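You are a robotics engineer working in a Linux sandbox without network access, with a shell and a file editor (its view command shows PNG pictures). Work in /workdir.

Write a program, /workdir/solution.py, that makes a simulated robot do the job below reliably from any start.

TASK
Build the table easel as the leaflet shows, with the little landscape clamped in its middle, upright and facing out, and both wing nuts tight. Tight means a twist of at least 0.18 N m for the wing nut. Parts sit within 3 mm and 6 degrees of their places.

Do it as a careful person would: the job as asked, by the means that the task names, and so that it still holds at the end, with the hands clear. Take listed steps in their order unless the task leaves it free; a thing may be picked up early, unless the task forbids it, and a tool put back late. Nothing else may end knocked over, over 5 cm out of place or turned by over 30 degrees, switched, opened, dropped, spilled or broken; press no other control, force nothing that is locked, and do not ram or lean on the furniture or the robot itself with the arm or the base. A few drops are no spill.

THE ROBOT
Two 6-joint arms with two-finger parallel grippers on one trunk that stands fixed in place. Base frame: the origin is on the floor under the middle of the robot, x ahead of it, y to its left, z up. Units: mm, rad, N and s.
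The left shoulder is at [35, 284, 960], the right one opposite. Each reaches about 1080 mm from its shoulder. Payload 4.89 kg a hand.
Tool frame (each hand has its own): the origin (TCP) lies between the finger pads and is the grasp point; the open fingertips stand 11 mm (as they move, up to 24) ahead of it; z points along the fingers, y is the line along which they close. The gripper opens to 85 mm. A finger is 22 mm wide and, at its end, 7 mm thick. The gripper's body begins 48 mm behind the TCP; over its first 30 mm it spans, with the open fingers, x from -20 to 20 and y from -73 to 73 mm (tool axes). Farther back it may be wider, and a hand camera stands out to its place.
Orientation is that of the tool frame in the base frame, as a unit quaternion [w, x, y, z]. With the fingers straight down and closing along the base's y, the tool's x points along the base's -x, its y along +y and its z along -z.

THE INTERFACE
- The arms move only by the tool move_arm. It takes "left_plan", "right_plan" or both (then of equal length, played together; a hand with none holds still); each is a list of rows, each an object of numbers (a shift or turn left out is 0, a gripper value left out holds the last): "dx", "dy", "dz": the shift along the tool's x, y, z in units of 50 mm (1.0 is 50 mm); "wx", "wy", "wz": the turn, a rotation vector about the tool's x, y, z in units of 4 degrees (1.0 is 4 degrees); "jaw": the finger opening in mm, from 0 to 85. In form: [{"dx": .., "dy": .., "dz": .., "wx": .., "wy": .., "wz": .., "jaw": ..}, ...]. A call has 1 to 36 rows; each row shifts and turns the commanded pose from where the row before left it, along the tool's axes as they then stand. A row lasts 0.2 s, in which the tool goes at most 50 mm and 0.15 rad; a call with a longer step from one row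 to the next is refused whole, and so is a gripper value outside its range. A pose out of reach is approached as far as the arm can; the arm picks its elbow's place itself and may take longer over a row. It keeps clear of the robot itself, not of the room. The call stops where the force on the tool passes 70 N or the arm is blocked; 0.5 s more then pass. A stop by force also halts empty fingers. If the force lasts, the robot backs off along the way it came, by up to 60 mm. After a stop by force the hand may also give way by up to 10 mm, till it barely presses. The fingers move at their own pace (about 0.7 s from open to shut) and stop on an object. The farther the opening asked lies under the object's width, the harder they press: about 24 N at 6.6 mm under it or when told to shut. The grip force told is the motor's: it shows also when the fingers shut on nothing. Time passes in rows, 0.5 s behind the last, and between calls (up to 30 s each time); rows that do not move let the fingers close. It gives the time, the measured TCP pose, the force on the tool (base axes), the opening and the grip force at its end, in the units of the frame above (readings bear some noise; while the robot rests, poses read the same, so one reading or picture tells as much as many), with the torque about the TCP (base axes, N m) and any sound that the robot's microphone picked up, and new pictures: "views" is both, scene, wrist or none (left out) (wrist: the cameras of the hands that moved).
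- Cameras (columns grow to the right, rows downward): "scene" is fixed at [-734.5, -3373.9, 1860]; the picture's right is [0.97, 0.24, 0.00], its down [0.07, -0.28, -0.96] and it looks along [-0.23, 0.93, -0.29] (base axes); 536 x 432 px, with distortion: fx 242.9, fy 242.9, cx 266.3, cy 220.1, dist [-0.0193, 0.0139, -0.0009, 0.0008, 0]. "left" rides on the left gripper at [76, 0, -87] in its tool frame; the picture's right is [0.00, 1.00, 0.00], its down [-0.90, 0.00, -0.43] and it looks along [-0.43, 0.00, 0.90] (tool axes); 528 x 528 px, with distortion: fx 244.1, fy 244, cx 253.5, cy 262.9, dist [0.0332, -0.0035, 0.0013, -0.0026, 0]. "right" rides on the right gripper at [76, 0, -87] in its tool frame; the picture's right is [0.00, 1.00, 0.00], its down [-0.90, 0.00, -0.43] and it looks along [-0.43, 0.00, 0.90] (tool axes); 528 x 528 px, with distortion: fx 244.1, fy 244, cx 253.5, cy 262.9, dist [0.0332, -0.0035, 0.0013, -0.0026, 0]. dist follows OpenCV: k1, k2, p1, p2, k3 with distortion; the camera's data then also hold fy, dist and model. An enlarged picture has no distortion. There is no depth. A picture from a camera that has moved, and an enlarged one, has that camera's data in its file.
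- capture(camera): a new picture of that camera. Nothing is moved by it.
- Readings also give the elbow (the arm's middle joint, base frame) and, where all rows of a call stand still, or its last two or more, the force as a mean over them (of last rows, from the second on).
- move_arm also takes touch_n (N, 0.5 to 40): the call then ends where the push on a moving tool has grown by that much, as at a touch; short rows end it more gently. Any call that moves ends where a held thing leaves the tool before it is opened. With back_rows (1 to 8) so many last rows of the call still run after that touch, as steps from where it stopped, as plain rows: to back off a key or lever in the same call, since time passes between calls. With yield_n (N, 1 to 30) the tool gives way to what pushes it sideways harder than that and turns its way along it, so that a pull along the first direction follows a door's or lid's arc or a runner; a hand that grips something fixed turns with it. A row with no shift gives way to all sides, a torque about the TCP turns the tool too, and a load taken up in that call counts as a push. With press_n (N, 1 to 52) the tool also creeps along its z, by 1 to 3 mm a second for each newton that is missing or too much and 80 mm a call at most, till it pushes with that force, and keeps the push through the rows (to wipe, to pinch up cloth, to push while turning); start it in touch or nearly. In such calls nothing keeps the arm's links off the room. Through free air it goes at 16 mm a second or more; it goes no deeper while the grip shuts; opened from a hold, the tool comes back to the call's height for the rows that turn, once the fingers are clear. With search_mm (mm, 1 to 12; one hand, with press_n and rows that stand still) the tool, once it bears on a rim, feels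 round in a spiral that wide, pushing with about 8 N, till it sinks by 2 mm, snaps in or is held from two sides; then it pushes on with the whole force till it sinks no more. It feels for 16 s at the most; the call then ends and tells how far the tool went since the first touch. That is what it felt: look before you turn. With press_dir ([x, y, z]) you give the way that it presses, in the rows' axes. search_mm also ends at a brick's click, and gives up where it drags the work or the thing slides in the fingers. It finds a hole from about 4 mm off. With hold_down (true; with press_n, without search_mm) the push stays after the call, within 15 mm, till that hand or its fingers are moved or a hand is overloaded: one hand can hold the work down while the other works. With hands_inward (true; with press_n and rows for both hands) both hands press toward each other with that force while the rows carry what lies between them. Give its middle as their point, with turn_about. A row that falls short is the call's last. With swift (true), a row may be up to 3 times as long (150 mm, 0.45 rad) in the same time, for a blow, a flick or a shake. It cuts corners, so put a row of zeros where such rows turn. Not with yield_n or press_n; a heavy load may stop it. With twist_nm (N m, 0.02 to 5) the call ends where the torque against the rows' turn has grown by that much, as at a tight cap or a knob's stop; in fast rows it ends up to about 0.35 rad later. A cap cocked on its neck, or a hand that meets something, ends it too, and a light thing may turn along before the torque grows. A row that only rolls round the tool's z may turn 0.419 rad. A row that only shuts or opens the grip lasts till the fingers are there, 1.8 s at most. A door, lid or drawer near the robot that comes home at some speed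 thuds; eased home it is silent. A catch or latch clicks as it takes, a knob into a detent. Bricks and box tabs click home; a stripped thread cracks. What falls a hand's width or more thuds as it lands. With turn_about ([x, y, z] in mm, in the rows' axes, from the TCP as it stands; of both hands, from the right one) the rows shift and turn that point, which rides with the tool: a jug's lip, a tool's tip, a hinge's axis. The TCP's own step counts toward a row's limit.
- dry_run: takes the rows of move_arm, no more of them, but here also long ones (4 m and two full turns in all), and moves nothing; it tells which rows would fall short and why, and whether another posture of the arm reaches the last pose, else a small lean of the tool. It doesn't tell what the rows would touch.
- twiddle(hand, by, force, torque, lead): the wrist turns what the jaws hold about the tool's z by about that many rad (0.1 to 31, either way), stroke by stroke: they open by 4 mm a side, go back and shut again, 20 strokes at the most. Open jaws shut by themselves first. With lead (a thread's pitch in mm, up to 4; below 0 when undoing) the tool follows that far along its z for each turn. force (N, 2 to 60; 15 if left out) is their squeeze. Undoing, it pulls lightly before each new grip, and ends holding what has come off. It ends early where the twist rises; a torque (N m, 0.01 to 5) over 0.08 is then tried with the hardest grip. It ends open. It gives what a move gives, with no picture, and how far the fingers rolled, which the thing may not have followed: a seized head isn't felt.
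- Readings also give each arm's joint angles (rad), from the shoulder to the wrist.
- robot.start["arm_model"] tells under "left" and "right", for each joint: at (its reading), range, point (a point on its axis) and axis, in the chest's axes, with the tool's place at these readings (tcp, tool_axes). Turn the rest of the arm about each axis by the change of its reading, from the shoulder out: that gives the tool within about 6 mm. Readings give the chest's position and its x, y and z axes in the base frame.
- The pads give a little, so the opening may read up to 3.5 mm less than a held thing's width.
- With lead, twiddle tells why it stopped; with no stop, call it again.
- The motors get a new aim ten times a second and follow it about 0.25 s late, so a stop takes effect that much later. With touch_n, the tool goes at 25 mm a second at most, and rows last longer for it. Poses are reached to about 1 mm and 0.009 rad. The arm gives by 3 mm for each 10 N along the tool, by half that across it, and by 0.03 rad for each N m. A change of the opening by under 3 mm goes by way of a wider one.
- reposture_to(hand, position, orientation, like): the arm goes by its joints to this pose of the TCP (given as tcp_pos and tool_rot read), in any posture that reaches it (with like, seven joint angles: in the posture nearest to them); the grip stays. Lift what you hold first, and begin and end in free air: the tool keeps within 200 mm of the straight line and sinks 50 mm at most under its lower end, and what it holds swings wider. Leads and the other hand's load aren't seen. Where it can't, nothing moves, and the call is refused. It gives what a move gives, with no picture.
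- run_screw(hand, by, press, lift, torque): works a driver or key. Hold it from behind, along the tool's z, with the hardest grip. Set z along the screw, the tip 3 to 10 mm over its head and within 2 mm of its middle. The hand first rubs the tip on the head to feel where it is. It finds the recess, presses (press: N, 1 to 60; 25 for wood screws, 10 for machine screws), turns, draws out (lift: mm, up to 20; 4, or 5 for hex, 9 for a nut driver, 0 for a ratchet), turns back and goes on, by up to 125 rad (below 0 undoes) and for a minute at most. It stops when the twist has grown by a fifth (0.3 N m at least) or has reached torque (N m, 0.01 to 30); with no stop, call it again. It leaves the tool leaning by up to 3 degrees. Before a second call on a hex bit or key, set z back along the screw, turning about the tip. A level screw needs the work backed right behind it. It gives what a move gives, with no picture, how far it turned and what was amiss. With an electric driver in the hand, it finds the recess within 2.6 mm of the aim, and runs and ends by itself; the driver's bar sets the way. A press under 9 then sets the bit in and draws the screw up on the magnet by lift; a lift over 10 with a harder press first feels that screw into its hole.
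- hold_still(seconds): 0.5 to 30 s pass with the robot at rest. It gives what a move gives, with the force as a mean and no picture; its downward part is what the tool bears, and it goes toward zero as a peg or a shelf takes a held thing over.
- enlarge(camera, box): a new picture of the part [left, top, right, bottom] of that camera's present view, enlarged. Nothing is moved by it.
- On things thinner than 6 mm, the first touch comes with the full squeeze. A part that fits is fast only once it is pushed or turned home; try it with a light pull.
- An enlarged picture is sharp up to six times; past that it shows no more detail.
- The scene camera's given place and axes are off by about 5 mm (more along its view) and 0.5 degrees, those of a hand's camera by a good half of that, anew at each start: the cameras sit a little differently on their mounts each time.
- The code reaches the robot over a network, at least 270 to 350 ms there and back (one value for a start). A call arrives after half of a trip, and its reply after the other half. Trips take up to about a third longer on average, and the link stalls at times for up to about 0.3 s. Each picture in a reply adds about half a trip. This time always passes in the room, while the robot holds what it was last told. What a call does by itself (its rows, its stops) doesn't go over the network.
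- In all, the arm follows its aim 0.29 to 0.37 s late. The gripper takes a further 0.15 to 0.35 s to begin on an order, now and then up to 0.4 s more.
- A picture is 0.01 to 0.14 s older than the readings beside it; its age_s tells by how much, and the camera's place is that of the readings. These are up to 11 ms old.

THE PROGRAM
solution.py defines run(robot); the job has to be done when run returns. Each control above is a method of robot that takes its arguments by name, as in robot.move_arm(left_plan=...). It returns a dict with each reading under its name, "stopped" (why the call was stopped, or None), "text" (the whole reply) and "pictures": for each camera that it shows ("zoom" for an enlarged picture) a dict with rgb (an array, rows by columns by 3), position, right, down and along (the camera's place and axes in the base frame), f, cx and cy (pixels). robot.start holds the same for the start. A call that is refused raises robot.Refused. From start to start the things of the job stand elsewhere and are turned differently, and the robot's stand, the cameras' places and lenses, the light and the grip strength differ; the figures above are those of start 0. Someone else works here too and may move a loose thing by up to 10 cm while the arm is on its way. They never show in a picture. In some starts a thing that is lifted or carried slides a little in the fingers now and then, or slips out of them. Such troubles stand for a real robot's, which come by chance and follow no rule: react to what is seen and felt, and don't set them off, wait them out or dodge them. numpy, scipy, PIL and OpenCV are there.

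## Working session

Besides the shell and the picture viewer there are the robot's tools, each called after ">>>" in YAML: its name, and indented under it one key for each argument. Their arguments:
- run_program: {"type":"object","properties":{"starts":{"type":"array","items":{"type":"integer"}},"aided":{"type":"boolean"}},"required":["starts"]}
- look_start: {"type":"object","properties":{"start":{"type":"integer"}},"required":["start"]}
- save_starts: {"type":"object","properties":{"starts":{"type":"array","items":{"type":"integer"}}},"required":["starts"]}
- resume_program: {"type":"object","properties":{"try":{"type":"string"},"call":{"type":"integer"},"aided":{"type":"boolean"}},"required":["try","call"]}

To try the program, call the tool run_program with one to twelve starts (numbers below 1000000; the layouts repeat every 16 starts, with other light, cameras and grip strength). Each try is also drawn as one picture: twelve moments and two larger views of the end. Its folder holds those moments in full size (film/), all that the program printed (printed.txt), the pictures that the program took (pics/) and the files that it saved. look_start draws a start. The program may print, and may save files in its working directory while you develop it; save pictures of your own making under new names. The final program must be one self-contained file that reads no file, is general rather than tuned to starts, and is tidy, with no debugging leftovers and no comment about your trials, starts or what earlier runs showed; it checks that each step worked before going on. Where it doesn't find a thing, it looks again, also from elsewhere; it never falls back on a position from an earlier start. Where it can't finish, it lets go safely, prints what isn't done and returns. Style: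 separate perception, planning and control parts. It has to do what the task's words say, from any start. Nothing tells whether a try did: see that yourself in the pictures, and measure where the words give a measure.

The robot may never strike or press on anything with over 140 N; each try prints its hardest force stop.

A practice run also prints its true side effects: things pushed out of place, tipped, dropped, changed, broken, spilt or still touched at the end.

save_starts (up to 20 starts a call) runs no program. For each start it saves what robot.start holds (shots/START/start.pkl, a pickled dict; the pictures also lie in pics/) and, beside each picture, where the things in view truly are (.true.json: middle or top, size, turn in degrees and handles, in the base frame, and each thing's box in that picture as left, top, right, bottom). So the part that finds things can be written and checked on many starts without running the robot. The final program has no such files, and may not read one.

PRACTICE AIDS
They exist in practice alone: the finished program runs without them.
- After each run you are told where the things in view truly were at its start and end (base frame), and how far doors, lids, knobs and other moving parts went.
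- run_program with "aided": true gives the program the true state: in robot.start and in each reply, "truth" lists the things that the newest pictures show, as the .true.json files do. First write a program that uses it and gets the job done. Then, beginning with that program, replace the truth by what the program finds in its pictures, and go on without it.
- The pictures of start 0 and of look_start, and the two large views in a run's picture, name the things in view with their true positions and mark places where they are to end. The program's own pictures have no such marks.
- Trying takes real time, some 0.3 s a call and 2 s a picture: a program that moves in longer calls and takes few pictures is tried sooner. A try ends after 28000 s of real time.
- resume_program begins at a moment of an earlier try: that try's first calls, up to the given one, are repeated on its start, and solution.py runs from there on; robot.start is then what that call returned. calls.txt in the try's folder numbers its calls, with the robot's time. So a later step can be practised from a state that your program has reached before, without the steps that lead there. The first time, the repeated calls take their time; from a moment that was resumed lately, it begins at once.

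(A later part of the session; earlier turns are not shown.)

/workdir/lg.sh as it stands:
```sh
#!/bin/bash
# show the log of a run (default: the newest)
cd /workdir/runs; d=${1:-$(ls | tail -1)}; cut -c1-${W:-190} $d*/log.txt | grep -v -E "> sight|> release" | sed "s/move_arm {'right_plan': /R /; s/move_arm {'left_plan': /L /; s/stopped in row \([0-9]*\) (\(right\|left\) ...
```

View /workdir/runs/024_start12/film.png

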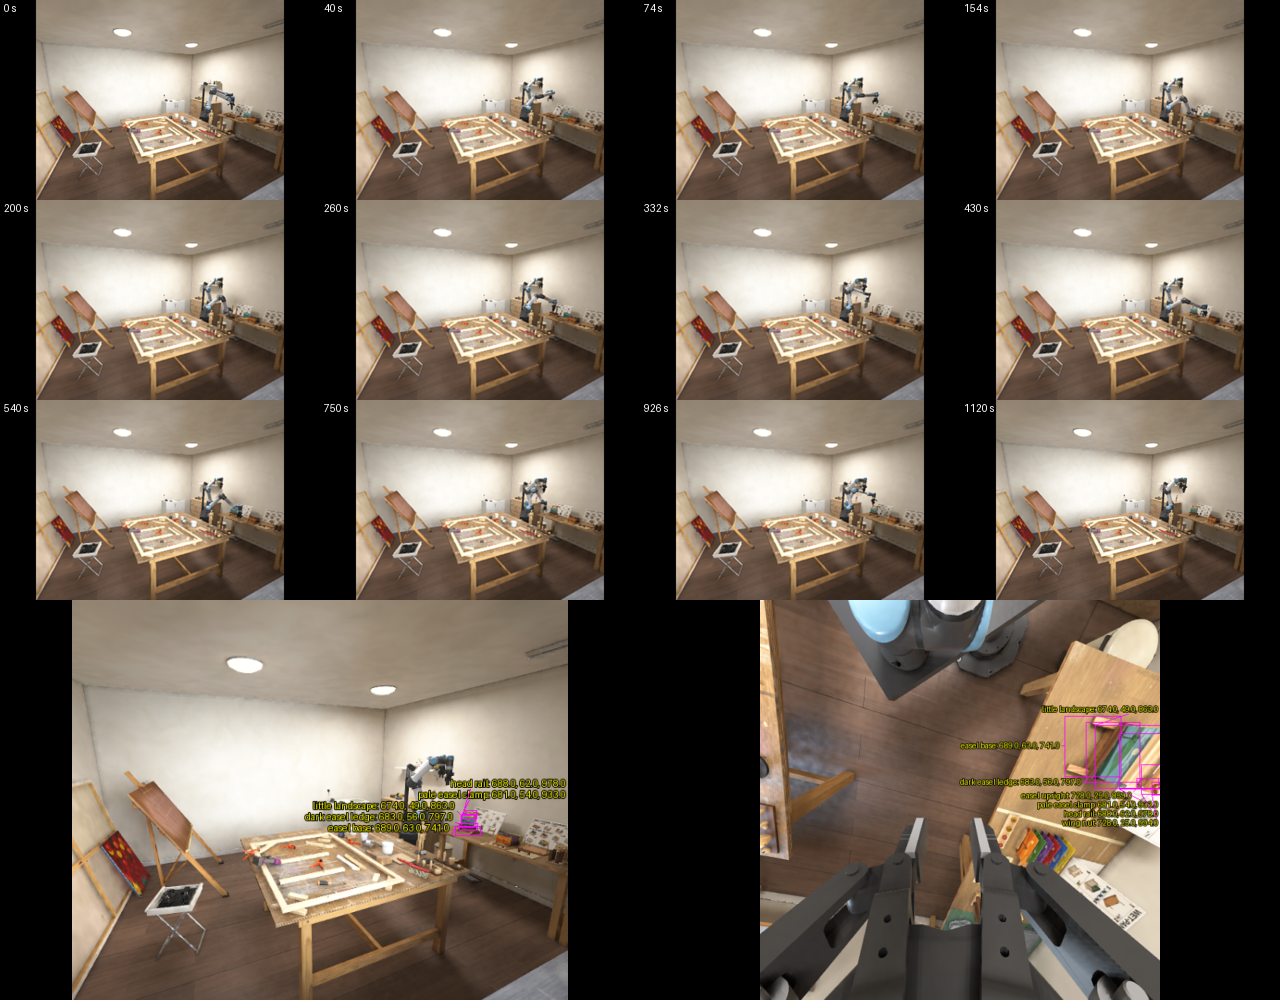

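```bash
cd /workdir && sed -i 's#cut -c1-${W:-190} $d\*/log.txt#[ -d $d ] || d=$(ls -d $d* | head -1); cut -c1-${W:-190} $d/log.txt#' lg.sh && for s in 2 14 15 12; do echo "== $s"; W=200 ./lg.sh 024_start$s | grep -E "PRINT|OFF|TWIST [0-9]|next_carry"; done
```

```text
== 2
< next_carry cpu 3 upright left cost 4.6 slant 52 open 36 
 OFF upright [0. 0. 0.1]
< next_carry cpu 3 upright left cost 4.5 slant 45 open 36 RELAY [138.7 -349.8 726.7]
< next_carry cpu 1 upright right cost 5.1 slant 52 open 36 
 OFF upright [0. -0.1 0.1]
< next_carry cpu 3 ledge left cost 6.6 slant 20 open 67 RELAY [502.8 -262.6 719.7]
< next_carry cpu 0 ledge right cost 4.9 slant 0 open 12.099999999999998 
 OFF ledge [-0.7 -0.3 0.1]
< next_carry cpu 1 canvas right cost 0.4 slant 0 open 32 
 OFF canvas [0.2 -0.9 0.2]
< next_carry cpu 2 clamp right cost 3.3 slant 0 open 67 
PRINT the base is lost
PRINT the base is lost
< next_carry cpu 1 clamp right cost 2.4 slant 0 open 67 
PRINT the clamp slipped out of the fingers
< next_carry cpu 1 clamp right cost 2.4 slant 0 open 67 
 OFF clamp [-0.3 -0.7 0.4]
< next_carry cpu 3 rail right cost 1.2 slant 15 open 40 
 OFF rail [-0.5 -0. 0.1]
< next_carry cpu 1 nut right cost 0.8 slant 0 open 31.0 
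 TWIST 0.35
 OFF nut [-0.8 -1.1 0.6]
< next_carry cpu 1 nut right cost 3.6 slant 0 open 31.0 
 TWIST 0.36
 OFF nut [-0.5 -1.6 0.3]
PRINT The easel is built.
PRINT calls 341 cpu 191 real 1397
== 14
< next_carry cpu 2 upright right cost 0.2 slant 45 open 36 
 OFF upright [0. -0. 0.]
< next_carry cpu 1 upright right cost 3.6 slant 45 open 28 
PRINT the upright slipped out of the fingers
< next_carry cpu 1 upright right cost 4.0 slant 45 open 28 
 OFF upright [-0. -0. 0.1]
< next_carry cpu 3 ledge right cost 9.4 slant 20 open 67 RELAY [275.5 -766.8 718.4]
< next_carry cpu 0 ledge right cost 6.4 slant 0 open 12.099999999999998 
< next_carry cpu 0 ledge right cost 6.4 slant 0 open 12.099999999999998 
< next_carry cpu 0 ledge right cost 6.4 slant 0 open 12.099999999999998 
 OFF ledge [-0.4 -0.3 0.1]
< next_carry cpu 1 canvas right cost 0.4 slant 0 open 32 
 OFF canvas [0.6 -0.5 0.2]
< next_carry cpu 1 clamp right cost 2.0 slant 0 open 67 
 OFF clamp [0.6 -0.5 0.1]
< next_carry cpu 4 rail right cost 2.4 slant 0 open 32 
 OFF rail [0.6 -1.8 0.8]
< next_carry cpu 4 nut right cost 1.1 slant 0 open 31.0 
 TWIST 0.12
 TWIST 0.32
 OFF nut [-0.1 -2. 0. ]
< next_carry cpu 3 nut right cost 2.1 slant 25 open 31.0 RELAY [363.3 -744.4 718.4]
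< next_carry cpu 0 nut right cost 0.0 slant 0 open 31.0 
 TWIST 0.38
 OFF nut [-0.8 -1.3 4.1]
PRINT The easel is built.
PRINT calls 304 cpu 176 real 1314
== 15
< next_carry cpu 4 upright right cost 0.8 slant 52 open 36 
 OFF upright [0. -0.1 0.1]
< next_carry cpu 2 upright right cost 6.8 slant 25 open 36 RELAY [300.5 -358.7 726.8]
< next_carry cpu 1 upright right cost 4.6 slant 52 open 36 
 OFF upright [-0. -0. 0.1]
< next_carry cpu 2 ledge right cost 9.2 slant 40 open 67 RELAY [482.4 -293.3 719.8]
< next_carry cpu 0 ledge right cost 5.8 slant 0 open 12.099999999999998 
PRINT the ledge slipped out of the fingers
< next_carry cpu 0 ledge right cost 5.8 slant 0 open 12.099999999999998 
 OFF ledge [0.5 -0.8 0.1]
< next_carry cpu 1 canvas right cost 0.4 slant 0 open 32 
< next_carry cpu 1 canvas right cost 0.4 slant 0 open 32 
 OFF canvas [-0.1 -0.7 0.5]
< next_carry cpu 1 clamp right cost 2.0 slant 0 open 67 
 OFF clamp [0.4 -1. 0.3]
< next_carry cpu 3 rail right cost 0.1 slant 0 open 40 
 OFF rail [0.1 -0.5 0.2]
< next_carry cpu 4 nut right cost 0.0 slant 0 open 31.0 
 TWIST 0.40
 OFF nut [-0.5 -2.3 0.3]
< next_carry cpu 2 nut right cost 1.0 slant 12 open 31.0 RELAY [259.7 -819.9 719.8]
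< next_carry cpu 1 nut right cost 0.0 slant 0 open 31.0 
PRINT the nut slipped out of the fingers
< next_carry cpu 0 nut right cost 0.8 slant 0 open 31.0 
 TWIST 0.36
 OFF nut [0.1 -3.1 0.9]
PRINT The easel is built.
PRINT calls 335 cpu 150 real 1277
== 12
< next_carry cpu 4 upright right cost 1.7 slant 25 open 36 
 OFF upright [0. 0. 0.2]
< next_carry cpu 2 upright right cost 2.7 slant 25 open 36 
 OFF upright [0. 0. 0.1]
< next_carry cpu 0 ledge right cost 5.0 slant 0 open 12.099999999999998 
 OFF ledge [0.6 0.3 0.2]
< next_carry cpu 4 canvas left cost 5.9 slant 30 open 32 RELAY [476. 132.8 720.2]
< next_carry cpu 1 canvas right cost 0.4 slant 0 open 32 
< next_carry cpu 1 canvas right cost 0.4 slant 0 open 32 
 OFF canvas [-0.8 -0.5 0.2]
< next_carry cpu 2 clamp right cost 2.5 slant 0 open 67 
 OFF clamp [0.7 -0.4 0.2]
< next_carry cpu 5 rail right cost 0.0 slant 0 open 40 
 OFF rail [-0.5 -1. 0.3]
< next_carry cpu 6 nut right cost 0.0 slant 0 open 31.0 
 TWIST 0.31
 OFF nut [-0.6 -1.6 0.3]
< next_carry cpu 2 nut right cost 1.6 slant 12 open 31.0 RELAY [476. 133. 720.2]
< next_carry cpu 1 nut left cost 0.0 slant 0 open 31.0 
PRINT the nut does not go in
 TWIST 0.35
 OFF nut [-0.3 -1. 2.7]
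PRINT The easel is built.
PRINT calls 403 cpu 170 real 1655
```

```bash
cd /workdir && W=200 ./lg.sh 024_start2 | awk '/next_carry.*clamp/{c++} c>=1 && c<=3' | grep -v EXTRA | head -90
```

```text
< next_carry cpu 2 clamp right cost 3.3 slant 0 open 67 
> approach clamp
 #153 t482 R 36} [67.0] tcp [450.6 -663.3 828.1] F [0.2 0.5 -0.1] T [-1. 2. 3.] gap 67.2 
 #154 t483 R 4} tcp [422.4 -663.7 790.2] F [-1.1 -0.3 0.4] T [0. 2. -1.] gap 67.2 
 fit clamp moved [-0.2 0.7 0.4 0. 0. -0. ] agree 0.96 vs truth [-0.3 0.3 0.4] yaw -0.1 tilt 0.0/0
> grasp clamp
 #156 t485 R 1} tcp [423.8 -663.2 781.6] F [-0.1 -0.3 -0.3] T [-3. -1. 0.] gap 67.2 
 #157 t488 R 10, touch_n: 5.0} tcp [424.1 -662.4 745.7] F [1.2 0.6 0.9] T [2. -2. 1.] gap 67.2 
 #158 t490 R 1} [0.0] tcp [424. -662.4 745.9] F [-0.1 -0.8 0.9] T [-7. 4. 0.] gap 52.8 
 #159 t492 R 6} tcp [423.3 -661.6 786.3] F [0.3 -0.5 -1.4] T [0. 0. 2.] gap 52.8 
> insert
 #160 t498 R 20} tcp [487.1 -454.2 1030.8] F [-0.1 -0.4 -0.6] T [-1. 3. -1.] gap 52.8 
 fit clamp moved [0.7 0. 0.1 0. 0.2 -0.1] agree 0.97 vs truth [0.6 0.7 0.6] yaw -0.0 tilt 0.2/0
 fit base moved [0. 0. 0. 0. 0. -0.] agree 0.00 vs truth [0.1 0.1 0.4] yaw 0.2 tilt 0.0/0
 fit base moved [0. 0. 0. 0. 0. -0.] agree 0.00 vs truth [0.1 0.1 0.4] yaw 0.2 tilt 0.0/0
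 fit canvas moved [-0. 0. 0. -0. 0. 0.] agree 0.00 vs truth [-0.1 0.5 0.5] yaw 0.2 tilt 1.5/2
 fit upright moved [0. 0. 0. -0. 0. 0.] agree 0.00 vs truth [-0.4 0.2 -0.8] yaw 0.2 tilt 0.3/0
 fit upright moved [0. 0. 0. 0. 0. 0.] agree 0.00 vs truth [1.3 0.1 -0.8] yaw 0.2 tilt 0.1/0
> relocate_easel
 #163 t503 R 4} tcp [498.8 -465.5 1082.8] F [0.7 -0.4 0. ] T [2. 0. 1.] gap 52.8 
 #165 t508 R 15} tcp [427.8 -584.5 938.7] F [-0.7 0.8 -1.3] T [3. 4. -2.] gap 52.8 
 #167 t516 R 30} tcp [426.2 -425.4 967.3] F [0.2 0.7 -0.4] T [-3. -6. -3.] gap 52.8 
 fit base moved [0.6 -2. 0. 0. 0. -2.1] agree 0.20 vs truth [44.5 -156.7 0.2] yaw -0.6 tilt 0.0/0
PRINT the base is lost
> insert
 #169 t525 R 31} tcp [485.5 -455.3 1031.2] F [-0.6 1.4 -1. ] T [4. -2. 1.] gap 52.8 
 fit clamp moved [-0.3 -0.1 -3. -0. 2.7 -0. ] agree 0.96 vs truth [0.2 -0. 0.6] yaw 0.2 tilt 2.9/3
 fit base moved [0. 0. 0. 0. 0. -0.] agree 0.00 vs truth [0.1 0.1 0.4] yaw 0.2 tilt 0.0/0
 fit base moved [0. 0. 0. 0. 0. -0.] agree 0.00 vs truth [0.1 0.1 0.4] yaw 0.2 tilt 0.0/0
 fit canvas moved [0. 0. 0. -0. 0. 0.] agree 0.00 vs truth [-0.1 0.5 0.5] yaw 0.2 tilt 1.5/2
 fit upright moved [0. 0. 0. 0. 0. 0.] agree 0.00 vs truth [-0.4 0.2 -0.8] yaw 0.2 tilt 0.3/0
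 fit upright moved [0. -0. 0. -0. 0. 0.] agree 0.00 vs truth [1.3 0.1 -0.8] yaw 0.2 tilt 0.1/0
> relocate_easel
 #172 t530 R 4} tcp [499.7 -465.4 1082.5] F [-0.1 -0.5 -1.5] T [1. -2. -2.] gap 52.8 
 #174 t535 R 15} tcp [429.9 -586.6 939.4] F [0.4 0.3 -0.5] T [-1. 0. 0.] gap 52.8 
 #176 t543 R 30} tcp [423.6 -426.1 967.4] F [0.9 -0.2 -0.9] T [-1. -1. -3.] gap 52.8 
 fit base moved [-2.6 0.2 0. 0. 0. -0.5] agree 0.27 vs truth [-7.5 -117.3 0.2] yaw 88.5 tilt 0.0/0
 fit base moved [1.2 -0.3 0. 0. 0. -0.4] agree 0.18 vs truth [46.3 -117.7 0.2] yaw 88.6 tilt 0.0/0
PRINT the base is lost
> set_down
 #178 t557 R 24} tcp [453.1 -256.8 787.3] F [0.5 -0.1 -1. ] T [-2. 0. 1.] gap 52.8 
 fit clamp moved [0.4 -0. -4.5 -0. 3.5 -0. ] agree 0.83 vs truth [0. -0.1 1.2] yaw -0.4 tilt 3.4/4
 #180 t560 R 7, touch_n: 3.0} tcp [451.3 -255.3 755.7] F [0.6 0.4 -0.4] T [-2. 0. -1.] gap 52.8 
 #181 t561 R 13, touch_n: 2.5} tcp [450.5 -256.3 754. ] F [-0.4 -0.1 -0.7] T [-2. 0. 3.] gap 52.8 row3: TOUCH 
 #182 t563 R 1} [67.0] tcp [450.6 -256.3 754.1] F [-0.1 -0.3 -0.3] T [-3. 2. 1.] gap 67.1 
 #183 t565 R 6} tcp [455.3 -255. 799.1] F [0.6 1.1 0. ] T [-1. 0. -1.] gap 67.1 
 fit clamp moved [1.4 -0.4 0.5 0. 0. 0.2] agree 0.97 vs truth [-0.4 -0. 0.4] yaw 0.2 tilt 0.0/0
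< next_carry cpu 1 clamp right cost 2.4 slant 0 open 67 
> approach clamp
 #185 t568 R 4} [67.0] tcp [435.9 -262.7 789.9] F [-0.2 -0.7 1.1] T [-1. 3. 0.] gap 67.1 
 fit clamp moved [0.3 -0. 0. 0. 0. 0. ] agree 0.97 vs truth [-0.7 -0.1 0.4] yaw 0.2 tilt 0.0/0
> grasp clamp
 #187 t570 R 1} tcp [435.2 -262.3 781.3] F [0.2 0. 0.9] T [1. 0. 1.] gap 67.1 
 #188 t573 R 9, touch_n: 5.0} tcp [435.5 -262.1 745.9] F [0.5 0.2 0.3] T [0. -1. 0.] gap 67.1 
 #189 t575 R 1} [0.0] tcp [435.6 -262.1 746. ] F [-0.5 0.4 1.1] T [1. -16. 6.] gap 52.9 
 #190 t578 R 6} tcp [436.1 -262.4 785.5] F [-0.2 0.7 -0.1] T [-2. -2. 0.] gap 0.1 row6: the held thing left the tool; the commanded pose is now the
PRINT the clamp slipped out of the fingers
 truth clamp [434.0, -261.0, 732.0] yaw -155.0 tilt 0 foot 720.0
> recover
 #192 t581 R 1} [67.0] tcp [436.1 -262.4 785.5] F [-0.1 0.2 -0.4] T [1. 5. 4.] gap 67.7 
> relocate clamp
 #193 t583 R 8} tcp [449.7 -255.2 971.5] F [0.4 0.6 0. ] T [2. 1. 2.] gap 67.7 
 #195 t592 R 33} tcp [506.4 -220.6 945.2] F [-0.3 -0.9 -0.2] T [0. -3. 4.] gap 67.7 
 fit clamp moved [0. 0. 0. 0. 0. 0.] agree 0.00 vs truth [52.6 -205.1 200.6] yaw 66.2 tilt 0.0/0
 put clamp [434.5 -260.9 731.9] yaw -155 lean 0
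< find cpu 3 []
< next_carry cpu 1 clamp right cost 2.4 slant 0 open 67 
> approach clamp
 #197 t604 R 32} [67.0] tcp [434.8 -261.7 790.3] F [0.5 0.3 -0.7] T [1. -1. 0.] gap 67.7 
 fit clamp moved [0. 0.2 0.6 0. 0. -0. ] agree 0.96 vs truth [0.5 -0.2 0.5] yaw 0.2 tilt 0.0/0
> grasp clamp
 #199 t606 R 1} tcp [434.3 -261.7 781.3] F [0.1 0. -0.4] T [-1. -2. 2.] gap 67.7 
 #200 t609 R 9, touch_n: 5.0} tcp [433.6 -260.9 744.9] F [-0.2 0.5 -0.3] T [-2. -1. 1.] gap 67.7 
 #201 t611 R 1} [0.0] tcp [433.6 -260.8 745.2] F [0.6 -0.3 -0.5] T [-1. 2. 0.] gap 52.9 
 #202 t613 R 6} tcp [434. -261.5 784.9] F [0.6 -0.2 -0.6] T [0. 1. 0.] gap 52.9 
> insert
 #203 t620 R 26} tcp [486.6 -467.2 1030.5] F [0.3 -0.3 0.4] T [-3. -2. -2.] gap 52.9 
 fit clamp moved [0.6 0.1 0.2 0. 0.1 0. ] agree 0.96 vs truth [0.8 0.2 1.1] yaw 0.1 tilt 0.3/0
 fit base moved [0.6 0.4 -0. 0. 0. 0. ] agree 0.91 vs truth [0.4 -0.6 0.4] yaw 0.2 tilt 0.0/0
 fit canvas moved [0.3 -0. -0. -0. -0. -0. ] agree 0.79 vs truth [0.3 -0.5 0.4] yaw 0.2 tilt 1.5/2
 fit upright moved [-0. 0. 0. 0. 0. 0.] agree 0.00 vs truth [-0.1 -0.4 -0.8] yaw 0.2 tilt 0.3/0
 fit upright moved [0. 0. 0. 0. 0. 0.] agree 0.00 vs truth [1.7 -0.5 -0.8] yaw 0.3 tilt 0.1/0
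 #206 t624 R 1} tcp [487.1 -466.4 1022.7] F [0. -0.4 -0.2] T [-1. 0. -2.] gap 52.9 
> enter
 #207 t627 R 11, touch_n: 3.0} tcp [487.3 -466.7 1012.4] F [0.4 -1.3 -0.5] T [0. 3. -3.] gap 52.9 
> lower
 #208 t632 R 21, touch_n: 8.0} tcp [487.1 -467. 948.7] F [0.9 -0.2 -1. ] T [-2. 1. -1.] gap 52.9 
 #209 t634 R 9, touch_n: 5.0} tcp [487.1 -467.2 945.9] F [-0.9 0.1 0. ] T [0. 4. 3.] gap 52.9 row7: TOUCH 
> leave
 #210 t636 R 1} [67.0] tcp [487.1 -467.2 946. ] F [-1. 0. 0.5] T [-1. -3. 0.] gap 67.0 
```

```bash
cd /workdir && W=200 ./lg.sh 024_start14 | awk '/next_carry.*ledge/{c++} /> insert/{if(c>=2) exit} c>=2' | grep -v EXTRA | head -40; echo; W=200 ./lg.sh 024_start15 | awk '/next_carry.*canvas/{c++} /> grasp/{if(c>=1) exit} c>=1' | grep -v EXTRA | head -30; echo;  W=200 ./lg.sh 024_start12 | awk '/next_carry.*canvas/{c++} /> grasp/{if(c>=2) exit} c>=1' | grep -v EXTRA | head -50
```

```text
< next_carry cpu 0 ledge right cost 6.4 slant 0 open 12.099999999999998 
> approach ledge
 #90 t307 R 33} [12.099999999999998] tcp [256.9 -755.9 806.8] F [0.7 0.8 -0.7] T [1. -2. 0.] gap 12.4 
 fit ledge moved [-0.6 0.1 0. 0. 0. 0.2] agree 0.31 vs truth [1.4 0.8 -5.2] yaw 0.0 tilt 0.0/2
> relocate ledge
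 #92 t311 R 8} tcp [273.9 -843.4 943.4] F [0. 0.9 0.1] T [-1. -1. -4.] gap 12.4 
 #94 t318 R 28} tcp [288.8 -782.3 966.6] F [0.5 0.5 0.2] T [-2. 2. -3.] gap 12.4 
 fit ledge moved [-0.2 0.8 0.7 -0.1 -0.1 0. ] agree 0.26 vs truth [140. 256.5 57.6] yaw 43.9 tilt 0.2/2
 put ledge [276. -766.1 733.7] yaw -121 lean 0
< find cpu 7 []
< next_carry cpu 0 ledge right cost 6.4 slant 0 open 12.099999999999998 
> approach ledge
 #96 t331 R 22} [12.099999999999998] tcp [257.2 -755. 806.7] F [-0.2 0.9 0.4] T [3. 0. -2.] gap 12.4 
 fit ledge moved [-0.4 1.4 0. 0. 0. 1.3] agree 0.29 vs truth [1.4 0.5 -5.3] yaw 0.1 tilt 0.0/2
> relocate ledge
 #98 t335 R 8} tcp [271.2 -843.4 942.6] F [0.1 -0.5 0.1] T [-2. 0. 1.] gap 12.4 
 #100 t342 R 28} tcp [288.6 -782.2 968.5] F [-0.6 -0.3 -0.1] T [-2. 1. 0.] gap 12.4 
 fit ledge moved [-0.2 0.9 0.7 -0.1 -0.1 -0. ] agree 0.32 vs truth [140.1 256.6 57.6] yaw 43.8 tilt 0.2/2
 put ledge [276.1 -766.2 733.7] yaw -121 lean 0
< find cpu 5 []
< next_carry cpu 0 ledge right cost 6.4 slant 0 open 12.099999999999998 
> approach ledge
 #102 t354 R 22} [12.099999999999998] tcp [256.1 -753.8 805.7] F [-0.3 0.4 -0.1] T [-1. 3. 0.] gap 12.4 
 fit ledge moved [1.6 1.3 0. 0. 0. 1.2] agree 0.38 vs truth [0.3 -1.2 -5.3] yaw 0.2 tilt 0.0/2
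> grasp ledge
 #104 t356 R 1} tcp [256.3 -754.5 798. ] F [0.1 -0.4 -0.8] T [-1. 1. 2.] gap 12.4 
 #105 t359 R 10, touch_n: 5.0} tcp [255.9 -756.4 764. ] F [-0.8 -0.1 0.9] T [-5. 0. 3.] gap 12.1 row10: TOUCH 
 #106 t361 R 1} [0.0] tcp [256.1 -756.5 764.4] F [1.1 -0.6 0.5] T [-2. -3. 1.] gap 7.1 
 #107 t363 R 5} tcp [257. -756. 804.4] F [-1.1 -0.7 -2. ] T [1. 5. -2.] gap 7.1 

< next_carry cpu 1 canvas right cost 0.4 slant 0 open 32 
> approach canvas
 #124 t379 R 36} [32.0] tcp [562.9 -739. 981.8] F [0.1 -0.4 0. ] T [0. 3. -3.] gap 32.2 
 #125 t381 R 5} tcp [568.5 -761.3 898.2] F [0.6 0.8 0.4] T [-2. -2. 1.] gap 32.2 
 fit canvas moved [0.3 -1. -0.1 0. 0. -0.1] agree 0.26 vs truth [-0.6 0.7 -0.4] yaw 0.2 tilt 0.0/0
> relocate canvas
 #127 t384 R 5} tcp [569.6 -745.8 969.9] F [-0.7 -0.1 -0.4] T [2. -4. -1.] gap 32.2 
 #129 t388 R 13} tcp [450.5 -830.7 915.1] F [0.4 0.5 0. ] T [4. 0. 2.] gap 32.2 
 fit canvas moved [1.1 2.9 0. -1.2 0.5 2. ] agree 0.06 vs truth [-108.8 263.8 70.8] yaw -7.0 tilt 1.3/0
 put canvas [567.6 -761.7 790.7] yaw -81 lean 0
< find cpu 5 []
< next_carry cpu 1 canvas right cost 0.4 slant 0 open 32 
> approach canvas
 #131 t399 R 15} [32.0] tcp [567.7 -761.2 898.3] F [0. -0.4 0.4] T [1. 0. -2.] gap 32.2 
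 fit canvas moved [-1.8 -0.3 -0. 0. 0. 0. ] agree 0.58 vs truth [-1. 2. -0.3] yaw 0.3 tilt 0.0/0

< next_carry cpu 4 canvas left cost 5.9 slant 30 open 32 RELAY [476. 132.8 720.2]
 #82 t274 R 33} tcp [350.1 -425.2 1396.3] F [-1.3 0. 0. ] T [0. -1. 2.] gap 12.3 
 #83 t279 L 18} tcp [524.2 347.5 1051.8] F [-0.7 0.7 0.1] T [1. 1. -1.] gap 85.0 
 #86 t284 L 14} tcp [682.7 51.6 1048.3] F [0.5 0.4 1. ] T [4. -2. -2.] gap 85.0 
 #89 t291 L 22} tcp [698.5 62.1 1047.8] F [0.1 0. -0.1] T [-1. -1. 0.] gap 85.0 
 #92 t298 L 23} tcp [686.9 67.5 1047.3] F [-0.5 -0.6 -0.4] T [0. 2. -1.] gap 85.0 
 #95 t304 L 18} tcp [515. -42.1 955.2] F [-0.5 -0.3 0. ] T [2. 0. 0.] gap 85.0 
< calibrate cpu 5 
> approach canvas
 #98 t314 L 23} [32.0] tcp [936.1 -11.9 894.7] F [0.2 -0.8 -0.3] T [0. 1. -2.] gap 32.0 
 fit canvas moved [-1.6 0.7 -0. 0. 0. 0.1] agree 0.71 vs truth [0.7 1. 0.1] yaw -0.2 tilt 0.0/0
> grasp canvas
 #100 t316 L 1} tcp [938.6 -15.5 886.5] F [0.1 -0.3 0.3] T [1. 0. 1.] gap 32.0 
 #101 t318 L 9, touch_n: 5.0} tcp [948.3 -27.9 856. ] F [0.4 -0.2 -0.3] T [-2. 1. 1.] gap 32.0 
 #102 t320 L 1} [0.0] tcp [948.3 -27.9 856.1] F [0. 0.6 -0.1] T [-2. 1. -2.] gap 16.2 
 #103 t322 L 6} tcp [948.8 -27. 895.4] F [-0.6 -0.2 -1.9] T [-3. 4. 1.] gap 16.2 
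> set_down
 #104 t332 L 36} tcp [499.5 170.5 1028.5] F [-0.7 -0.2 -1. ] T [2. -3. 2.] gap 16.2 
 #105 t334 L 6} tcp [481. 139.8 889.6] F [0.8 0. -0.8] T [3. -1. 3.] gap 16.2 
 fit canvas moved [0.2 -1.6 -0.2 -0. 0. -0. ] agree 0.71 vs truth [-0.4 1.3 0. ] yaw -0.0 tilt 0.4/0
 fit canvas moved [0.9 -1.6 -1.2 -0. -0. -0. ] agree 0.71 vs truth [-0.8 0.7 -0.9] yaw -0.0 tilt 0.4/0
 fit canvas moved [2.5 -1.6 -2.1 -0. -0.8 -0. ] agree 0.71 vs truth [-1.1 0.1 -1.9] yaw -0.0 tilt 1.1/0
 #107 t338 L 7, touch_n: 3.0} tcp [480.4 140.8 856.1] F [0.3 0.2 -0.4] T [1. 0. 2.] gap 16.2 
 #108 t340 L 14, touch_n: 2.5} tcp [480.6 139.5 850.4] F [0.3 1.1 -0.8] T [1. 2. 0.] gap 16.2 row9: TOUCH 
 #109 t342 L 1} [32.0] tcp [480.8 139.2 850.6] F [-0.7 0.4 0.2] T [2. 5. -2.] gap 32.0 
 #110 t344 L 6} tcp [491.5 160.3 889.6] F [0.8 0. 0.4] T [-3. 0. 3.] gap 32.0 
 fit canvas moved [0.6 0.6 0. 0. 0. 0. ] agree 0.71 vs truth [-0.8 1. 0.1] yaw 0.0 tilt 0.0/0
< next_carry cpu 1 canvas right cost 0.4 slant 0 open 32 
> approach canvas
 #112 t352 L 21} tcp [350.4 423.4 1397.1] F [0.5 -0.2 -0.1] T [0. 0. 2.] gap 32.0 
 #113 t358 R 27} [32.0] tcp [474.7 130.9 893.9] F [0.3 0. -0.6] T [1. 1. -5.] gap 32.3 
 fit canvas moved [0.4 0.9 -0. 0. 0. -0.1] agree 0.41 vs truth [-0.2 0.2 0.1] yaw -0.1 tilt 0.0/0
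> relocate canvas
 #115 t361 R 5} tcp [488.8 146.4 965.7] F [0.1 0. 0.1] T [2. -4. 0.] gap 32.3 
 #117 t367 R 18} tcp [359. 197. 911.2] F [-0.8 0. -0.4] T [1. 1. 1.] gap 32.3 
 fit canvas moved [-0.3 0.8 0.6 -0.7 0.3 -0.8] agree 0.28 vs truth [201.4 -82.6 78.7] yaw 77.6 tilt 0.7/0
 put canvas [476.7 131. 785.1] yaw -120 lean 0
< find cpu 12 []
< next_carry cpu 1 canvas right cost 0.4 slant 0 open 32 
> approach canvas
 #119 t386 R 18} [32.0] tcp [475.2 131.6 895.4] F [0.5 0.5 -0.2] T [1. -1. -1.] gap 32.3 
 fit canvas moved [-0.2 0. -0.1 0. 0. -0. ] agree 0.49 vs truth [-0.2 0.2 0. ] yaw -0.0 tilt 0.0/0
```

```bash
cd /workdir && W=200 ./lg.sh 024_start12 | awk '/next_carry.*nut left/{c++} /TWIST 0/{if(c>=1) exit} c>=1' | grep -v EXTRA | cut -c1-130 | head -150
```

```text
< next_carry cpu 1 nut left cost 0.0 slant 0 open 31.0 
> approach nut
 #243 t744 R 29} tcp [350.1 -428.5 1393.8] F [-0.5 -0.2 0.4] T [2. 0. 1.] gap 30.7 
 #244 t750 L 25} [31.0] tcp [476.6 136.5 791.6] F [-0.8 1.4 0.3] T [-6. 3. 3.] gap 31.5 
 fit nut moved [-1.6 -0.5 0. 0. 0. -0.4] agree 0.82 vs truth [0.2 -0.1 1. ] yaw -0.0 tilt 0.0/0
> grasp nut
 #246 t752 L 1} tcp [477. 135.5 784. ] F [0. 0.8 0.3] T [0. 3. 0.] gap 31.5 
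 #247 t755 L 10, touch_n: 5.0} tcp [477.8 132.5 745.5] F [-0.4 -0.3 0.5] T [0. 0. 2.] gap 31.5 
 #248 t756 L 1} [0.0] tcp [477.8 132.5 745.5] F [-0.6 -0.1 1. ] T [3. 4. 1.] gap 14.3 
 #249 t758 L 5} tcp [478.4 132.1 785.6] F [-0.3 -0.6 -0.1] T [4. -3. -1.] gap 14.3 
> insert
 #250 t767 L 36} tcp [584.1 107.4 1041.6] F [0. -0.5 0. ] T [3. 0. 2.] gap 14.3 
 #251 t773 L 24} tcp [647.6 96.3 1043.2] F [-0.1 1. -0.4] T [2. 0. -2.] gap 14.3 
 fit nut moved [-0.5 -1.5 0.3 -0.2 -0. -0.3] agree 0.86 vs truth [-1.4 1.5 1.2] yaw 0.1 tilt 0.2/0
 fit base moved [-0.4 0.4 0.1 0. 0. -0.4] agree 0.83 vs truth [-0.1 1.6 1. ] yaw -0.1 tilt 0.0/0
 fit rail moved [0.6 0.8 -0. -0. -0. -0.6] agree 0.70 vs truth [-0.3 1.5 0.9] yaw -0.1 tilt 0.0/0
 fit upright moved [0. -0. 0. 0.1 0.3 -0. ] agree 0.73 vs truth [0. 1.6 0.9] yaw -0.1 tilt 0.1/0
 fit upright moved [0. 0. 0. 0. 0. 0.] agree 0.00 vs truth [-0.3 1.2 0.9] yaw 0.7 tilt 0.5/0
 #254 t776 L 3} tcp [649.9 100.5 1024.8] F [-0.3 -0.1 -0.4] T [0. 0. 2.] gap 14.3 
 #255 t778 hold_still {seconds: 1.0} tcp [649.9 100.2 1024.8] F [0.7 -0.5 -0.2] T [2. -1. 1.] gap 14.3 
 #256 t781 L 11, touch_n: 2.0} tcp [651.5 101.5 1018.4] F [-0.1 -0.3 0.7] T [-1. 1. -1.] gap 14.3 row9: TOUCH 
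 #257 t786 L 20} tcp [650.7 100.9 1018.4] F [1.3 0.1 3.5] T [-3. -1. -3.] gap 14.3 
 #258 t787 L 1} tcp [650.7 101.1 1021.5] F [-0.2 0.1 -0.1] T [1. 0. -2.] gap 14.3 
 #259 t789 hold_still {seconds: 1.0} tcp [650.7 101.2 1021.8] F [-0.6 1.4 -0.7] T [2. 0. 0.] gap 14.3 
 #260 t790 L 1} tcp [650. 99.9 1023.7] F [-0.3 -0.4 1.2] T [-2. -2. 1.] gap 14.3 
 #261 t794 L 15} tcp [649.6 99.8 1024. ] F [-0.6 0. -0.7] T [-2. 2. -1.] gap 14.3 
 #262 t796 L 4} tcp [648.5 99.2 1045.1] F [1.1 -0.1 -1.6] T [0. -3. 0.] gap 14.3 
 fit nut moved [0.1 -0.1 0.2 -0. -0. 0.1] agree 0.88 vs truth [-0.7 1.2 1.5] yaw 0.1 tilt 0.2/0
 fit base moved [0.4 0.1 0.1 0. 0. -0. ] agree 0.82 vs truth [0.3 1.3 1.1] yaw -0.2 tilt 0.0/0
 fit rail moved [0. -1.7 0. 0.1 -0. 0.5] agree 0.79 vs truth [-0.1 1. 1.1] yaw 0.3 tilt 0.1/0
 fit upright moved [0. 0. 0. -0.5 0.2 0. ] agree 0.66 vs truth [0.4 0.9 1. ] yaw -0.1 tilt 0.5/0
 fit upright moved [0. 0. 0. 0. 0. 0.] agree 0.00 vs truth [0.1 0.9 1. ] yaw -0.3 tilt 0.5/0
 #265 t800 L 3} tcp [648.8 98.2 1024. ] F [1. 0.8 0.2] T [-1. 6. -1.] gap 14.3 
 #266 t802 hold_still {seconds: 1.0} tcp [648.7 98.2 1024. ] F [0.2 -0.8 -0.4] T [4. 2. -2.] gap 14.3 
 #267 t804 L 11, touch_n: 2.0} tcp [649.6 97.9 1018.3] F [0.2 -0.2 -0.2] T [1. 2. -1.] gap 14.3 row8: TOUCH 
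 #268 t809 L 20} tcp [649.8 98.6 1018.3] F [0.5 -1.5 6.6] T [-2. 1. 1.] gap 14.3 
 #269 t810 L 1} tcp [650.4 99.8 1020.4] F [-0.1 0.9 -0.5] T [1. 0. -5.] gap 14.3 
 #270 t812 hold_still {seconds: 1.0} tcp [650.5 99.7 1020.5] F [0.7 -0.4 -1.1] T [-1. -1. -1.] gap 14.3 
 #271 t814 L 1} tcp [648.5 98.1 1023.9] F [-0.1 -0.4 0. ] T [0. 3. 4.] gap 14.3 
 #272 t818 L 15} tcp [648. 97.9 1023.4] F [-0.2 0.2 -0.4] T [-1. -3. 2.] gap 14.3 
 #273 t820 L 4} tcp [647.5 98. 1045.2] F [0.4 -0.1 0.8] T [-2. 0. -3.] gap 14.3 
 fit nut moved [0.1 -0.1 0.2 -0. 0.1 -0.1] agree 0.88 vs truth [-0.3 1.7 1.1] yaw -0.3 tilt 0.2/0
 fit base moved [-0. -0.1 0.1 0. 0. -0. ] agree 0.84 vs truth [0.2 1.3 1.2] yaw -0.2 tilt 0.0/0
 fit rail moved [0.1 0.4 0. -0. -0. 0. ] agree 0.85 vs truth [0.1 1.2 1.1] yaw 0.4 tilt 0.1/0
 fit upright moved [0. -0. 0. 0.1 0.2 -0. ] agree 0.66 vs truth [0.2 1.3 1.1] yaw -0.2 tilt 0.5/0
 fit upright moved [0. 0. 0. 0. 0. -0.] agree 0.00 vs truth [-0.1 0.9 1.1] yaw -0.3 tilt 0.5/0
 #276 t823 L 3} tcp [647. 99.2 1023. ] F [-0.4 0.3 -0.3] T [0. -3. 0.] gap 14.3 
 #277 t825 hold_still {seconds: 1.0} tcp [647. 99.1 1023.2] F [1.2 -0.7 0. ] T [4. -4. -2.] gap 14.3 
 #278 t827 L 10, touch_n: 2.0} tcp [648.2 99.4 1018.4] F [0.1 0.1 0. ] T [-2. 3. 1.] gap 14.3 row6: TOUCH 
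 #279 t832 L 20} tcp [647.9 99.6 1018.4] F [0.6 0.7 2.2] T [-2. 2. 3.] gap 14.3 
 #280 t834 L 1} tcp [645.8 98.8 1019.1] F [-0.5 0.3 0.3] T [-3. 3. -3.] gap 14.3 
 #281 t835 hold_still {seconds: 1.0} tcp [645.9 98.7 1019.3] F [-0.1 -0.9 0.3] T [-4. -3. -1.] gap 14.3 
 #282 t837 L 1} tcp [646.7 99.2 1022.8] F [-0.7 -1.3 0.6] T [2. 2. 0.] gap 14.3 
 #283 t841 L 15} tcp [648. 98.6 1023.2] F [-0.1 0.2 -0.4] T [-3. 0. 1.] gap 14.3 
 #284 t842 L 4} tcp [647.9 99.2 1042.8] F [0.2 0.2 0.4] T [0. -3. -1.] gap 14.3 
 fit nut moved [0.2 0. 0.2 -0. -0.1 0.2] agree 0.89 vs truth [-1. 1. 1.3] yaw -0.2 tilt 0.2/0
 fit base moved [-0. -0.1 0.1 0. 0. 0. ] agree 0.82 vs truth [0.1 1.2 1.3] yaw -0.2 tilt 0.0/0
 fit rail moved [-0.1 -0.4 -0. 0. -0. 0. ] agree 0.85 vs truth [-0.3 1. 1.2] yaw 0.4 tilt 0.1/0
 fit upright moved [0. 0. 0. -0.1 0. 0. ] agree 0.65 vs truth [-0.1 1. 1.2] yaw -0.1 tilt 0.6/0
 fit upright moved [0. 0. 0. 0. 0. -0.] agree 0.00 vs truth [-0.1 0.8 1.2] yaw -0.3 tilt 0.5/0
 #287 t846 L 3} tcp [646.7 99.1 1022.1] F [-0.4 -0.5 0.1] T [2. 1. 4.] gap 14.3 
 #288 t848 hold_still {seconds: 1.0} tcp [646.8 99.1 1022.2] F [-1.1 0.8 -0.6] T [0. -3. -3.] gap 14.3 
 #289 t850 L 10, touch_n: 2.0} tcp [648. 99.2 1018.3] F [-0.2 -0.5 0.4] T [1. -1. -3.] gap 14.3 row8: TOUCH 
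 #290 t855 L 20} tcp [648.8 98.2 1018.3] F [1.5 0. 4.4] T [-3. -2. 0.] gap 14.3 
 #291 t856 L 1} tcp [649. 98.6 1021.2] F [0.3 0. -0.5] T [2. -1. 0.] gap 14.3 
 #292 t858 hold_still {seconds: 1.0} tcp [648.9 98.5 1021.3] F [-0.2 -0.6 -1. ] T [1. -4. -2.] gap 14.3 
 #293 t859 L 1} tcp [648.3 98.1 1023.3] F [0.2 -1. -0.6] T [-3. 1. -1.] gap 14.3 
 #294 t863 L 15} tcp [647.8 99.5 1024. ] F [-0.6 0.1 0.2] T [2. 0. 2.] gap 14.3 
 #295 t865 L 4} tcp [647.1 98.1 1044.2] F [0.4 -0.4 -0.6] T [5. -1. 2.] gap 14.3 
 fit nut moved [0.2 -0. 0.2 -0. -0.1 -0.1] agree 0.89 vs truth [-0.6 0.9 1.8] yaw -0.0 tilt 0.3/0
 fit base moved [-0. 0.2 0.1 0. 0. -0. ] agree 0.88 vs truth [0.2 1.4 1.3] yaw -0.2 tilt 0.0/0
 fit rail moved [0.1 0. -0. 0. -0. 0. ] agree 0.83 vs truth [-0.2 1.1 1.3] yaw 0.4 tilt 0.1/0
 fit upright moved [-0. 0. -0. -0. -0.1 0. ] agree 0.70 vs truth [0.1 1. 1.2] yaw -0.1 tilt 0.6/0
 fit upright moved [0. 0. 0. 0. 0. -0.] agree 0.00 vs truth [-0.1 0.9 1.3] yaw -0.3 tilt 0.5/0
 #298 t869 L 3} tcp [648.6 100.7 1024.4] F [0.9 0.5 -0.2] T [1. -1. 3.] gap 14.3 
 #299 t871 hold_still {seconds: 1.0} tcp [648.6 100.5 1024.3] F [1. 0.3 -1.3] T [6. 0. 2.] gap 14.3 
 #300 t873 L 11, touch_n: 2.0} tcp [648.2 100.4 1018.4] F [-0.2 0.4 1.1] T [-1. -1. 3.] gap 14.3 row8: TOUCH 
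 #301 t878 L 20} tcp [649.7 100.2 1018.4] F [0.9 0.6 5.3] T [-3. 1. 3.] gap 14.3 
 #302 t880 L 1} tcp [649. 100.7 1020.2] F [-0.4 0.4 -0.5] T [-1. -3. 1.] gap 14.3 
 #303 t882 hold_still {seconds: 1.0} tcp [648.9 100.6 1020.4] F [0.4 0. 0.1] T [1. 2. 1.] gap 14.3 
 #304 t883 L 1} tcp [648.2 99.5 1023.5] F [-1.3 -0.4 -1.3] T [-1. 0. 0.] gap 14.3 
 #305 t887 L 15} tcp [647.9 99.9 1023.3] F [0.1 -0.2 0. ] T [0. 2. 4.] gap 14.3 
 #306 t889 L 4} tcp [648.1 100.1 1044.6] F [0.2 0.1 -0.9] T [0. 0. 0.] gap 14.3 
 fit nut moved [0.1 0. 0.2 -0. -0.1 0.1] agree 0.87 vs truth [-0.9 1.6 1.4] yaw -0.2 tilt 0.1/0
 fit base moved [-0.1 -0.1 0. 0. 0. 0. ] agree 0.83 vs truth [0. 1.3 1.4] yaw -0.2 tilt 0.0/0
 fit rail moved [0.1 0. -0. 0. -0. -0.1] agree 0.82 vs truth [-0.2 1. 1.3] yaw 0.4 tilt 0.1/0
 fit upright moved [0. -0. -0. 0. 0. 0.] agree 0.80 vs truth [-0.1 1.1 1.3] yaw -0.1 tilt 0.6/0
 fit upright moved [0. 0. 0. 0. 0. -0.] agree 0.00 vs truth [-0.2 0.9 1.3] yaw -0.3 tilt 0.5/0
 #309 t892 L 3} tcp [647. 99.8 1022.1] F [0.3 -0.4 -1. ] T [0. 0. 5.] gap 14.3 
 #310 t894 hold_still {seconds: 1.0} tcp [646.9 99.8 1022.2] F [-0.1 -0.2 -0.9] T [0. -3. -1.] gap 14.3 
 #311 t896 L 10, touch_n: 2.0} tcp [646.4 99.9 1018.7] F [-0.4 -0.2 0.8] T [1. 1. -1.] gap 14.3 row8: TOUCH 
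 #312 t902 L 20} tcp [646.2 100. 1018.5] F [0.9 0.2 4.7] T [2. -3. 3.] gap 14.3 
 #313 t903 L 1} tcp [646.3 99.9 1021.3] F [-0.1 -0.4 -0.3] T [-3. 0. 2.] gap 14.3 
 #314 t905 hold_still {seconds: 1.0} tcp [646.4 99.9 1021.5] F [-0.9 1.1 0.2] T [0. 3. -1.] gap 14.3 
 #315 t906 L 1} tcp [646.5 100.1 1022.5] F [-0.7 1.2 -0.3] T [4. 1. -3.] gap 14.3 
 #316 t910 L 15} tcp [646.5 99.3 1022.9] F [-0.3 0.3 -0.6] T [-2. -2. 1.] gap 14.3 
 #317 t912 L 4} tcp [646.5 100.8 1044.1] F [0.2 -0.5 -0.1] T [2. -1. -2.] gap 14.3 
PRINT the nut does not go in
> insert
 #318 t914 L 3} tcp [650.3 99.8 1043.8] F [0.8 0.2 -0.1] T [1. -3. -2.] gap 14.3 
 fit nut moved [0.2 0. 0.2 -0. -0.1 -0. ] agree 0.90 vs truth [-0.4 0.9 1.4] yaw -0.3 tilt 0.5/0
 fit base moved [0.2 0.1 -0. 0. 0. 0. ] agree 0.83 vs truth [0.3 1.2 1.4] yaw -0.1 tilt 0.0/0
 fit rail moved [0.1 0.1 -0. -0. -0. 0. ] agree 0.80 vs truth [0.1 1. 1.3] yaw 0.4 tilt 0.1/0
 fit upright moved [-0. 0. -0. -0. -0. 0.] agree 0.68 vs truth [0.2 0.9 1.3] yaw -0.1 tilt 0.6/0
 fit upright moved [-0. 0. 0. -0. 0. 0.] agree 0.00 vs truth [0.1 0.9 1.3] yaw -0.2 tilt 0.5/0
 #321 t917 L 3} tcp [647.6 99.4 1022.4] F [0.2 0.6 0.8] T [0. 1. 2.] gap 14.3 
 #322 t919 hold_still {seconds: 1.0} tcp [647.5 99.5 1022.4] F [-0.5 -0.6 -0.1] T [-2. -4. 1.] gap 14.3 
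 #323 t921 L 10, touch_n: 2.0} tcp [647.3 99.7 1018.3] F [0.8 -0.8 1.2] T [-4. -3. -2.] gap 14.3 row6: TOUCH 
 #324 t926 L 20} tcp [647.3 100.1 1018.3] F [1.6 -1. 3.9] T [-4. 1. 2.] gap 14.3 
 #325 t927 L 1} tcp [646.8 100.3 1021.4] F [-0.2 0.2 -1.1] T [3. 3. 1.] gap 14.3 
 #326 t929 hold_still {seconds: 1.0} tcp [646.6 100.2 1021.4] F [0.1 -1. -1. ] T [1. 0. -1.] gap 14.3 
 #327 t930 L 1} tcp [647.9 99.6 1023.4] F [-0.1 -0.3 0.4] T [3. -1. 1.] gap 14.3 
 #328 t934 L 15} tcp [647.1 99.4 1023.9] F [0.4 -0.5 0.4] T [1. -5. 0.] gap 14.3 
 #329 t936 L 4} tcp [648.4 97.9 1043.4] F [0.4 -0.4 0.2] T [0. 0. 1.] gap 14.3 
 fit nut moved [0.2 -0. 0.2 -0. -0.1 -0.1] agree 0.89 vs truth [-0. 0.5 2.4] yaw -0.1 tilt 0.1/1
 fit base moved [0.1 0.1 0.1 0. 0. -0. ] agree 0.82 vs truth [0.4 1.3 1.4] yaw -0.2 tilt 0.0/0
 fit rail moved [-0.1 -0.1 0. 0. 0. -0. ] agree 0.79 vs truth [0. 1. 1.3] yaw 0.4 tilt 0.1/0
 fit upright moved [0. -0. 0. 0. 0.1 0. ] agree 0.70 vs truth [0.2 1. 1.3] yaw -0.1 tilt 0.6/0
 fit upright moved [0. 0. 0. 0. 0. -0.] agree 0.00 vs truth [0.2 0.9 1.4] yaw -0.3 tilt 0.5/0
 #332 t940 L 3} tcp [648.6 97.9 1022.7] F [0.6 -0.4 -0.4] T [3. 0. -1.] gap 14.3 
 #333 t941 hold_still {seconds: 1.0} tcp [648.4 98. 1022.7] F [0.5 -0.1 -0.4] T [0. -1. -1.] gap 14.3 
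 #334 t944 L 11, touch_n: 2.0} tcp [647.1 98.8 1018.5] F [0. -0.4 0.6] T [3. -1. 5.] gap 14.3 row7: TOUCH 
 #335 t949 L 20} tcp [647.3 99.1 1018.5] F [0.4 0.1 2.7] T [-2. -1. 0.] gap 14.3 
 #336 t950 L 1} tcp [646.7 100.1 1020. ] F [0.2 0. -1.5] T [3. 2. 0.] gap 14.3 
 #337 t952 hold_still {seconds: 1.0} tcp [646.7 100. 1019.9] F [-0.4 0.2 0.8] T [1. -2. -4.] gap 14.3 
 #338 t953 L 1} tcp [646.8 99.2 1022.1] F [-0.9 -0.5 0.7] T [-3. -1. 1.] gap 14.3 
 #339 t957 L 15} tcp [647.5 99.5 1021.5] F [0. -0.2 0.6] T [-1. 3. 2.] gap 14.3 
 #340 t959 L 4} tcp [647.2 99.6 1043.7] F [-0.4 -0.2 -0.5] T [-2. -2. 4.] gap 14.3 
 fit nut moved [0.1 -0. 0.2 -0. -0. 0. ] agree 0.89 vs truth [-0.4 1.1 1.9] yaw 0.1 tilt 0.2/1
 fit base moved [-0.3 -0.2 0. 0. 0. -0. ] agree 0.84 vs truth [0. 1.3 1.5] yaw -0.2 tilt 0.0/0
 fit rail moved [0. 0.1 -0. -0. -0. 0. ] agree 0.77 vs truth [-0.2 1.1 1.4] yaw 0.4 tilt 0.1/0
 fit upright moved [-0. -0. -0. 0. -0.2 0. ] agree 0.80 vs truth [0.2 0.8 1.3] yaw -0.1 tilt 0.5/0
 fit upright moved [0. 0. 0. -0. 0. -0.] agree 0.00 vs truth [-0.2 0.9 1.4] yaw -0.3 tilt 0.5/0
 #343 t962 L 3} tcp [645.2 97.9 1023. ] F [-0.6 -0.2 -1.1] T [-2. -2. 0.] gap 14.3 
 #344 t964 hold_still {seconds: 1.0} tcp [645.1 98. 1023.1] F [0.1 -0.7 -0.3] T [3. 0. 0.] gap 14.3 
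 #345 t967 L 11, touch_n: 2.0} tcp [646. 98.2 1018.4] F [0. 0.4 0.3] T [0. -1. -2.] gap 14.3 row7: TOUCH 
 #346 t972 L 20} tcp [646.7 98.2 1018.5] F [0.9 -0.1 5.7] T [-3. -3. -1.] gap 14.3 
 #347 t973 L 1} tcp [645.7 97.6 1021.2] F [0.9 0.4 -0.4] T [0. 3. 1.] gap 14.3 
 #348 t975 hold_still {seconds: 1.0} tcp [645.7 97.6 1021.3] F [0. -0.3 -0.1] T [-2. -3. 1.] gap 14.3 
 #349 t976 L 1} tcp [647.7 98.6 1022.7] F [-0.6 0.2 1.1] T [-1. -1. -2.] gap 14.3 
 #350 t980 L 15} tcp [647.5 98.7 1022.7] F [0.3 0.7 -0.1] T [-3. -1. -4.] gap 14.3 
 #351 t982 L 4} tcp [647.4 98.9 1043.2] F [-0.7 -0.2 -0.4] T [-1. 1. -4.] gap 14.3 
 fit nut moved [0.1 0. 0.1 0. -0. 0. ] agree 0.88 vs truth [-0.1 1.2 2.3] yaw -0.1 tilt 0.2/1
 fit base moved [0. 0. 0. 0. 0. -0.] agree 0.83 vs truth [0.1 1.3 1.5] yaw -0.2 tilt 0.0/0
 fit rail moved [0.1 0. -0. 0. -0. 0.1] agree 0.82 vs truth [-0.1 1. 1.4] yaw 0.4 tilt 0.1/0
 fit upright moved [0. -0. 0. -0. 0.2 -0. ] agree 0.60 vs truth [0. 1. 1.4] yaw -0.1 tilt 0.6/0
 fit upright moved [-0. 0. 0. 0. 0. -0.] agree 0.00 vs truth [-0.2 0.9 1.4] yaw -0.3 tilt 0.5/0
 #354 t985 L 3} tcp [647.5 98.8 1022.5] F [0.4 0.2 -0.1] T [-2. 1. 0.] gap 14.3 
 #355 t987 hold_still {seconds: 1.0} tcp [647.4 98.8 1022.6] F [0.1 -0.2 -0.6] T [-1. -1. 0.] gap 14.3 
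 #356 t989 L 11, touch_n: 2.0} tcp [648. 97.9 1018.3] F [0.1 0. 0.9] T [3. 3. 2.] gap 14.3 row7: TOUCH 
```

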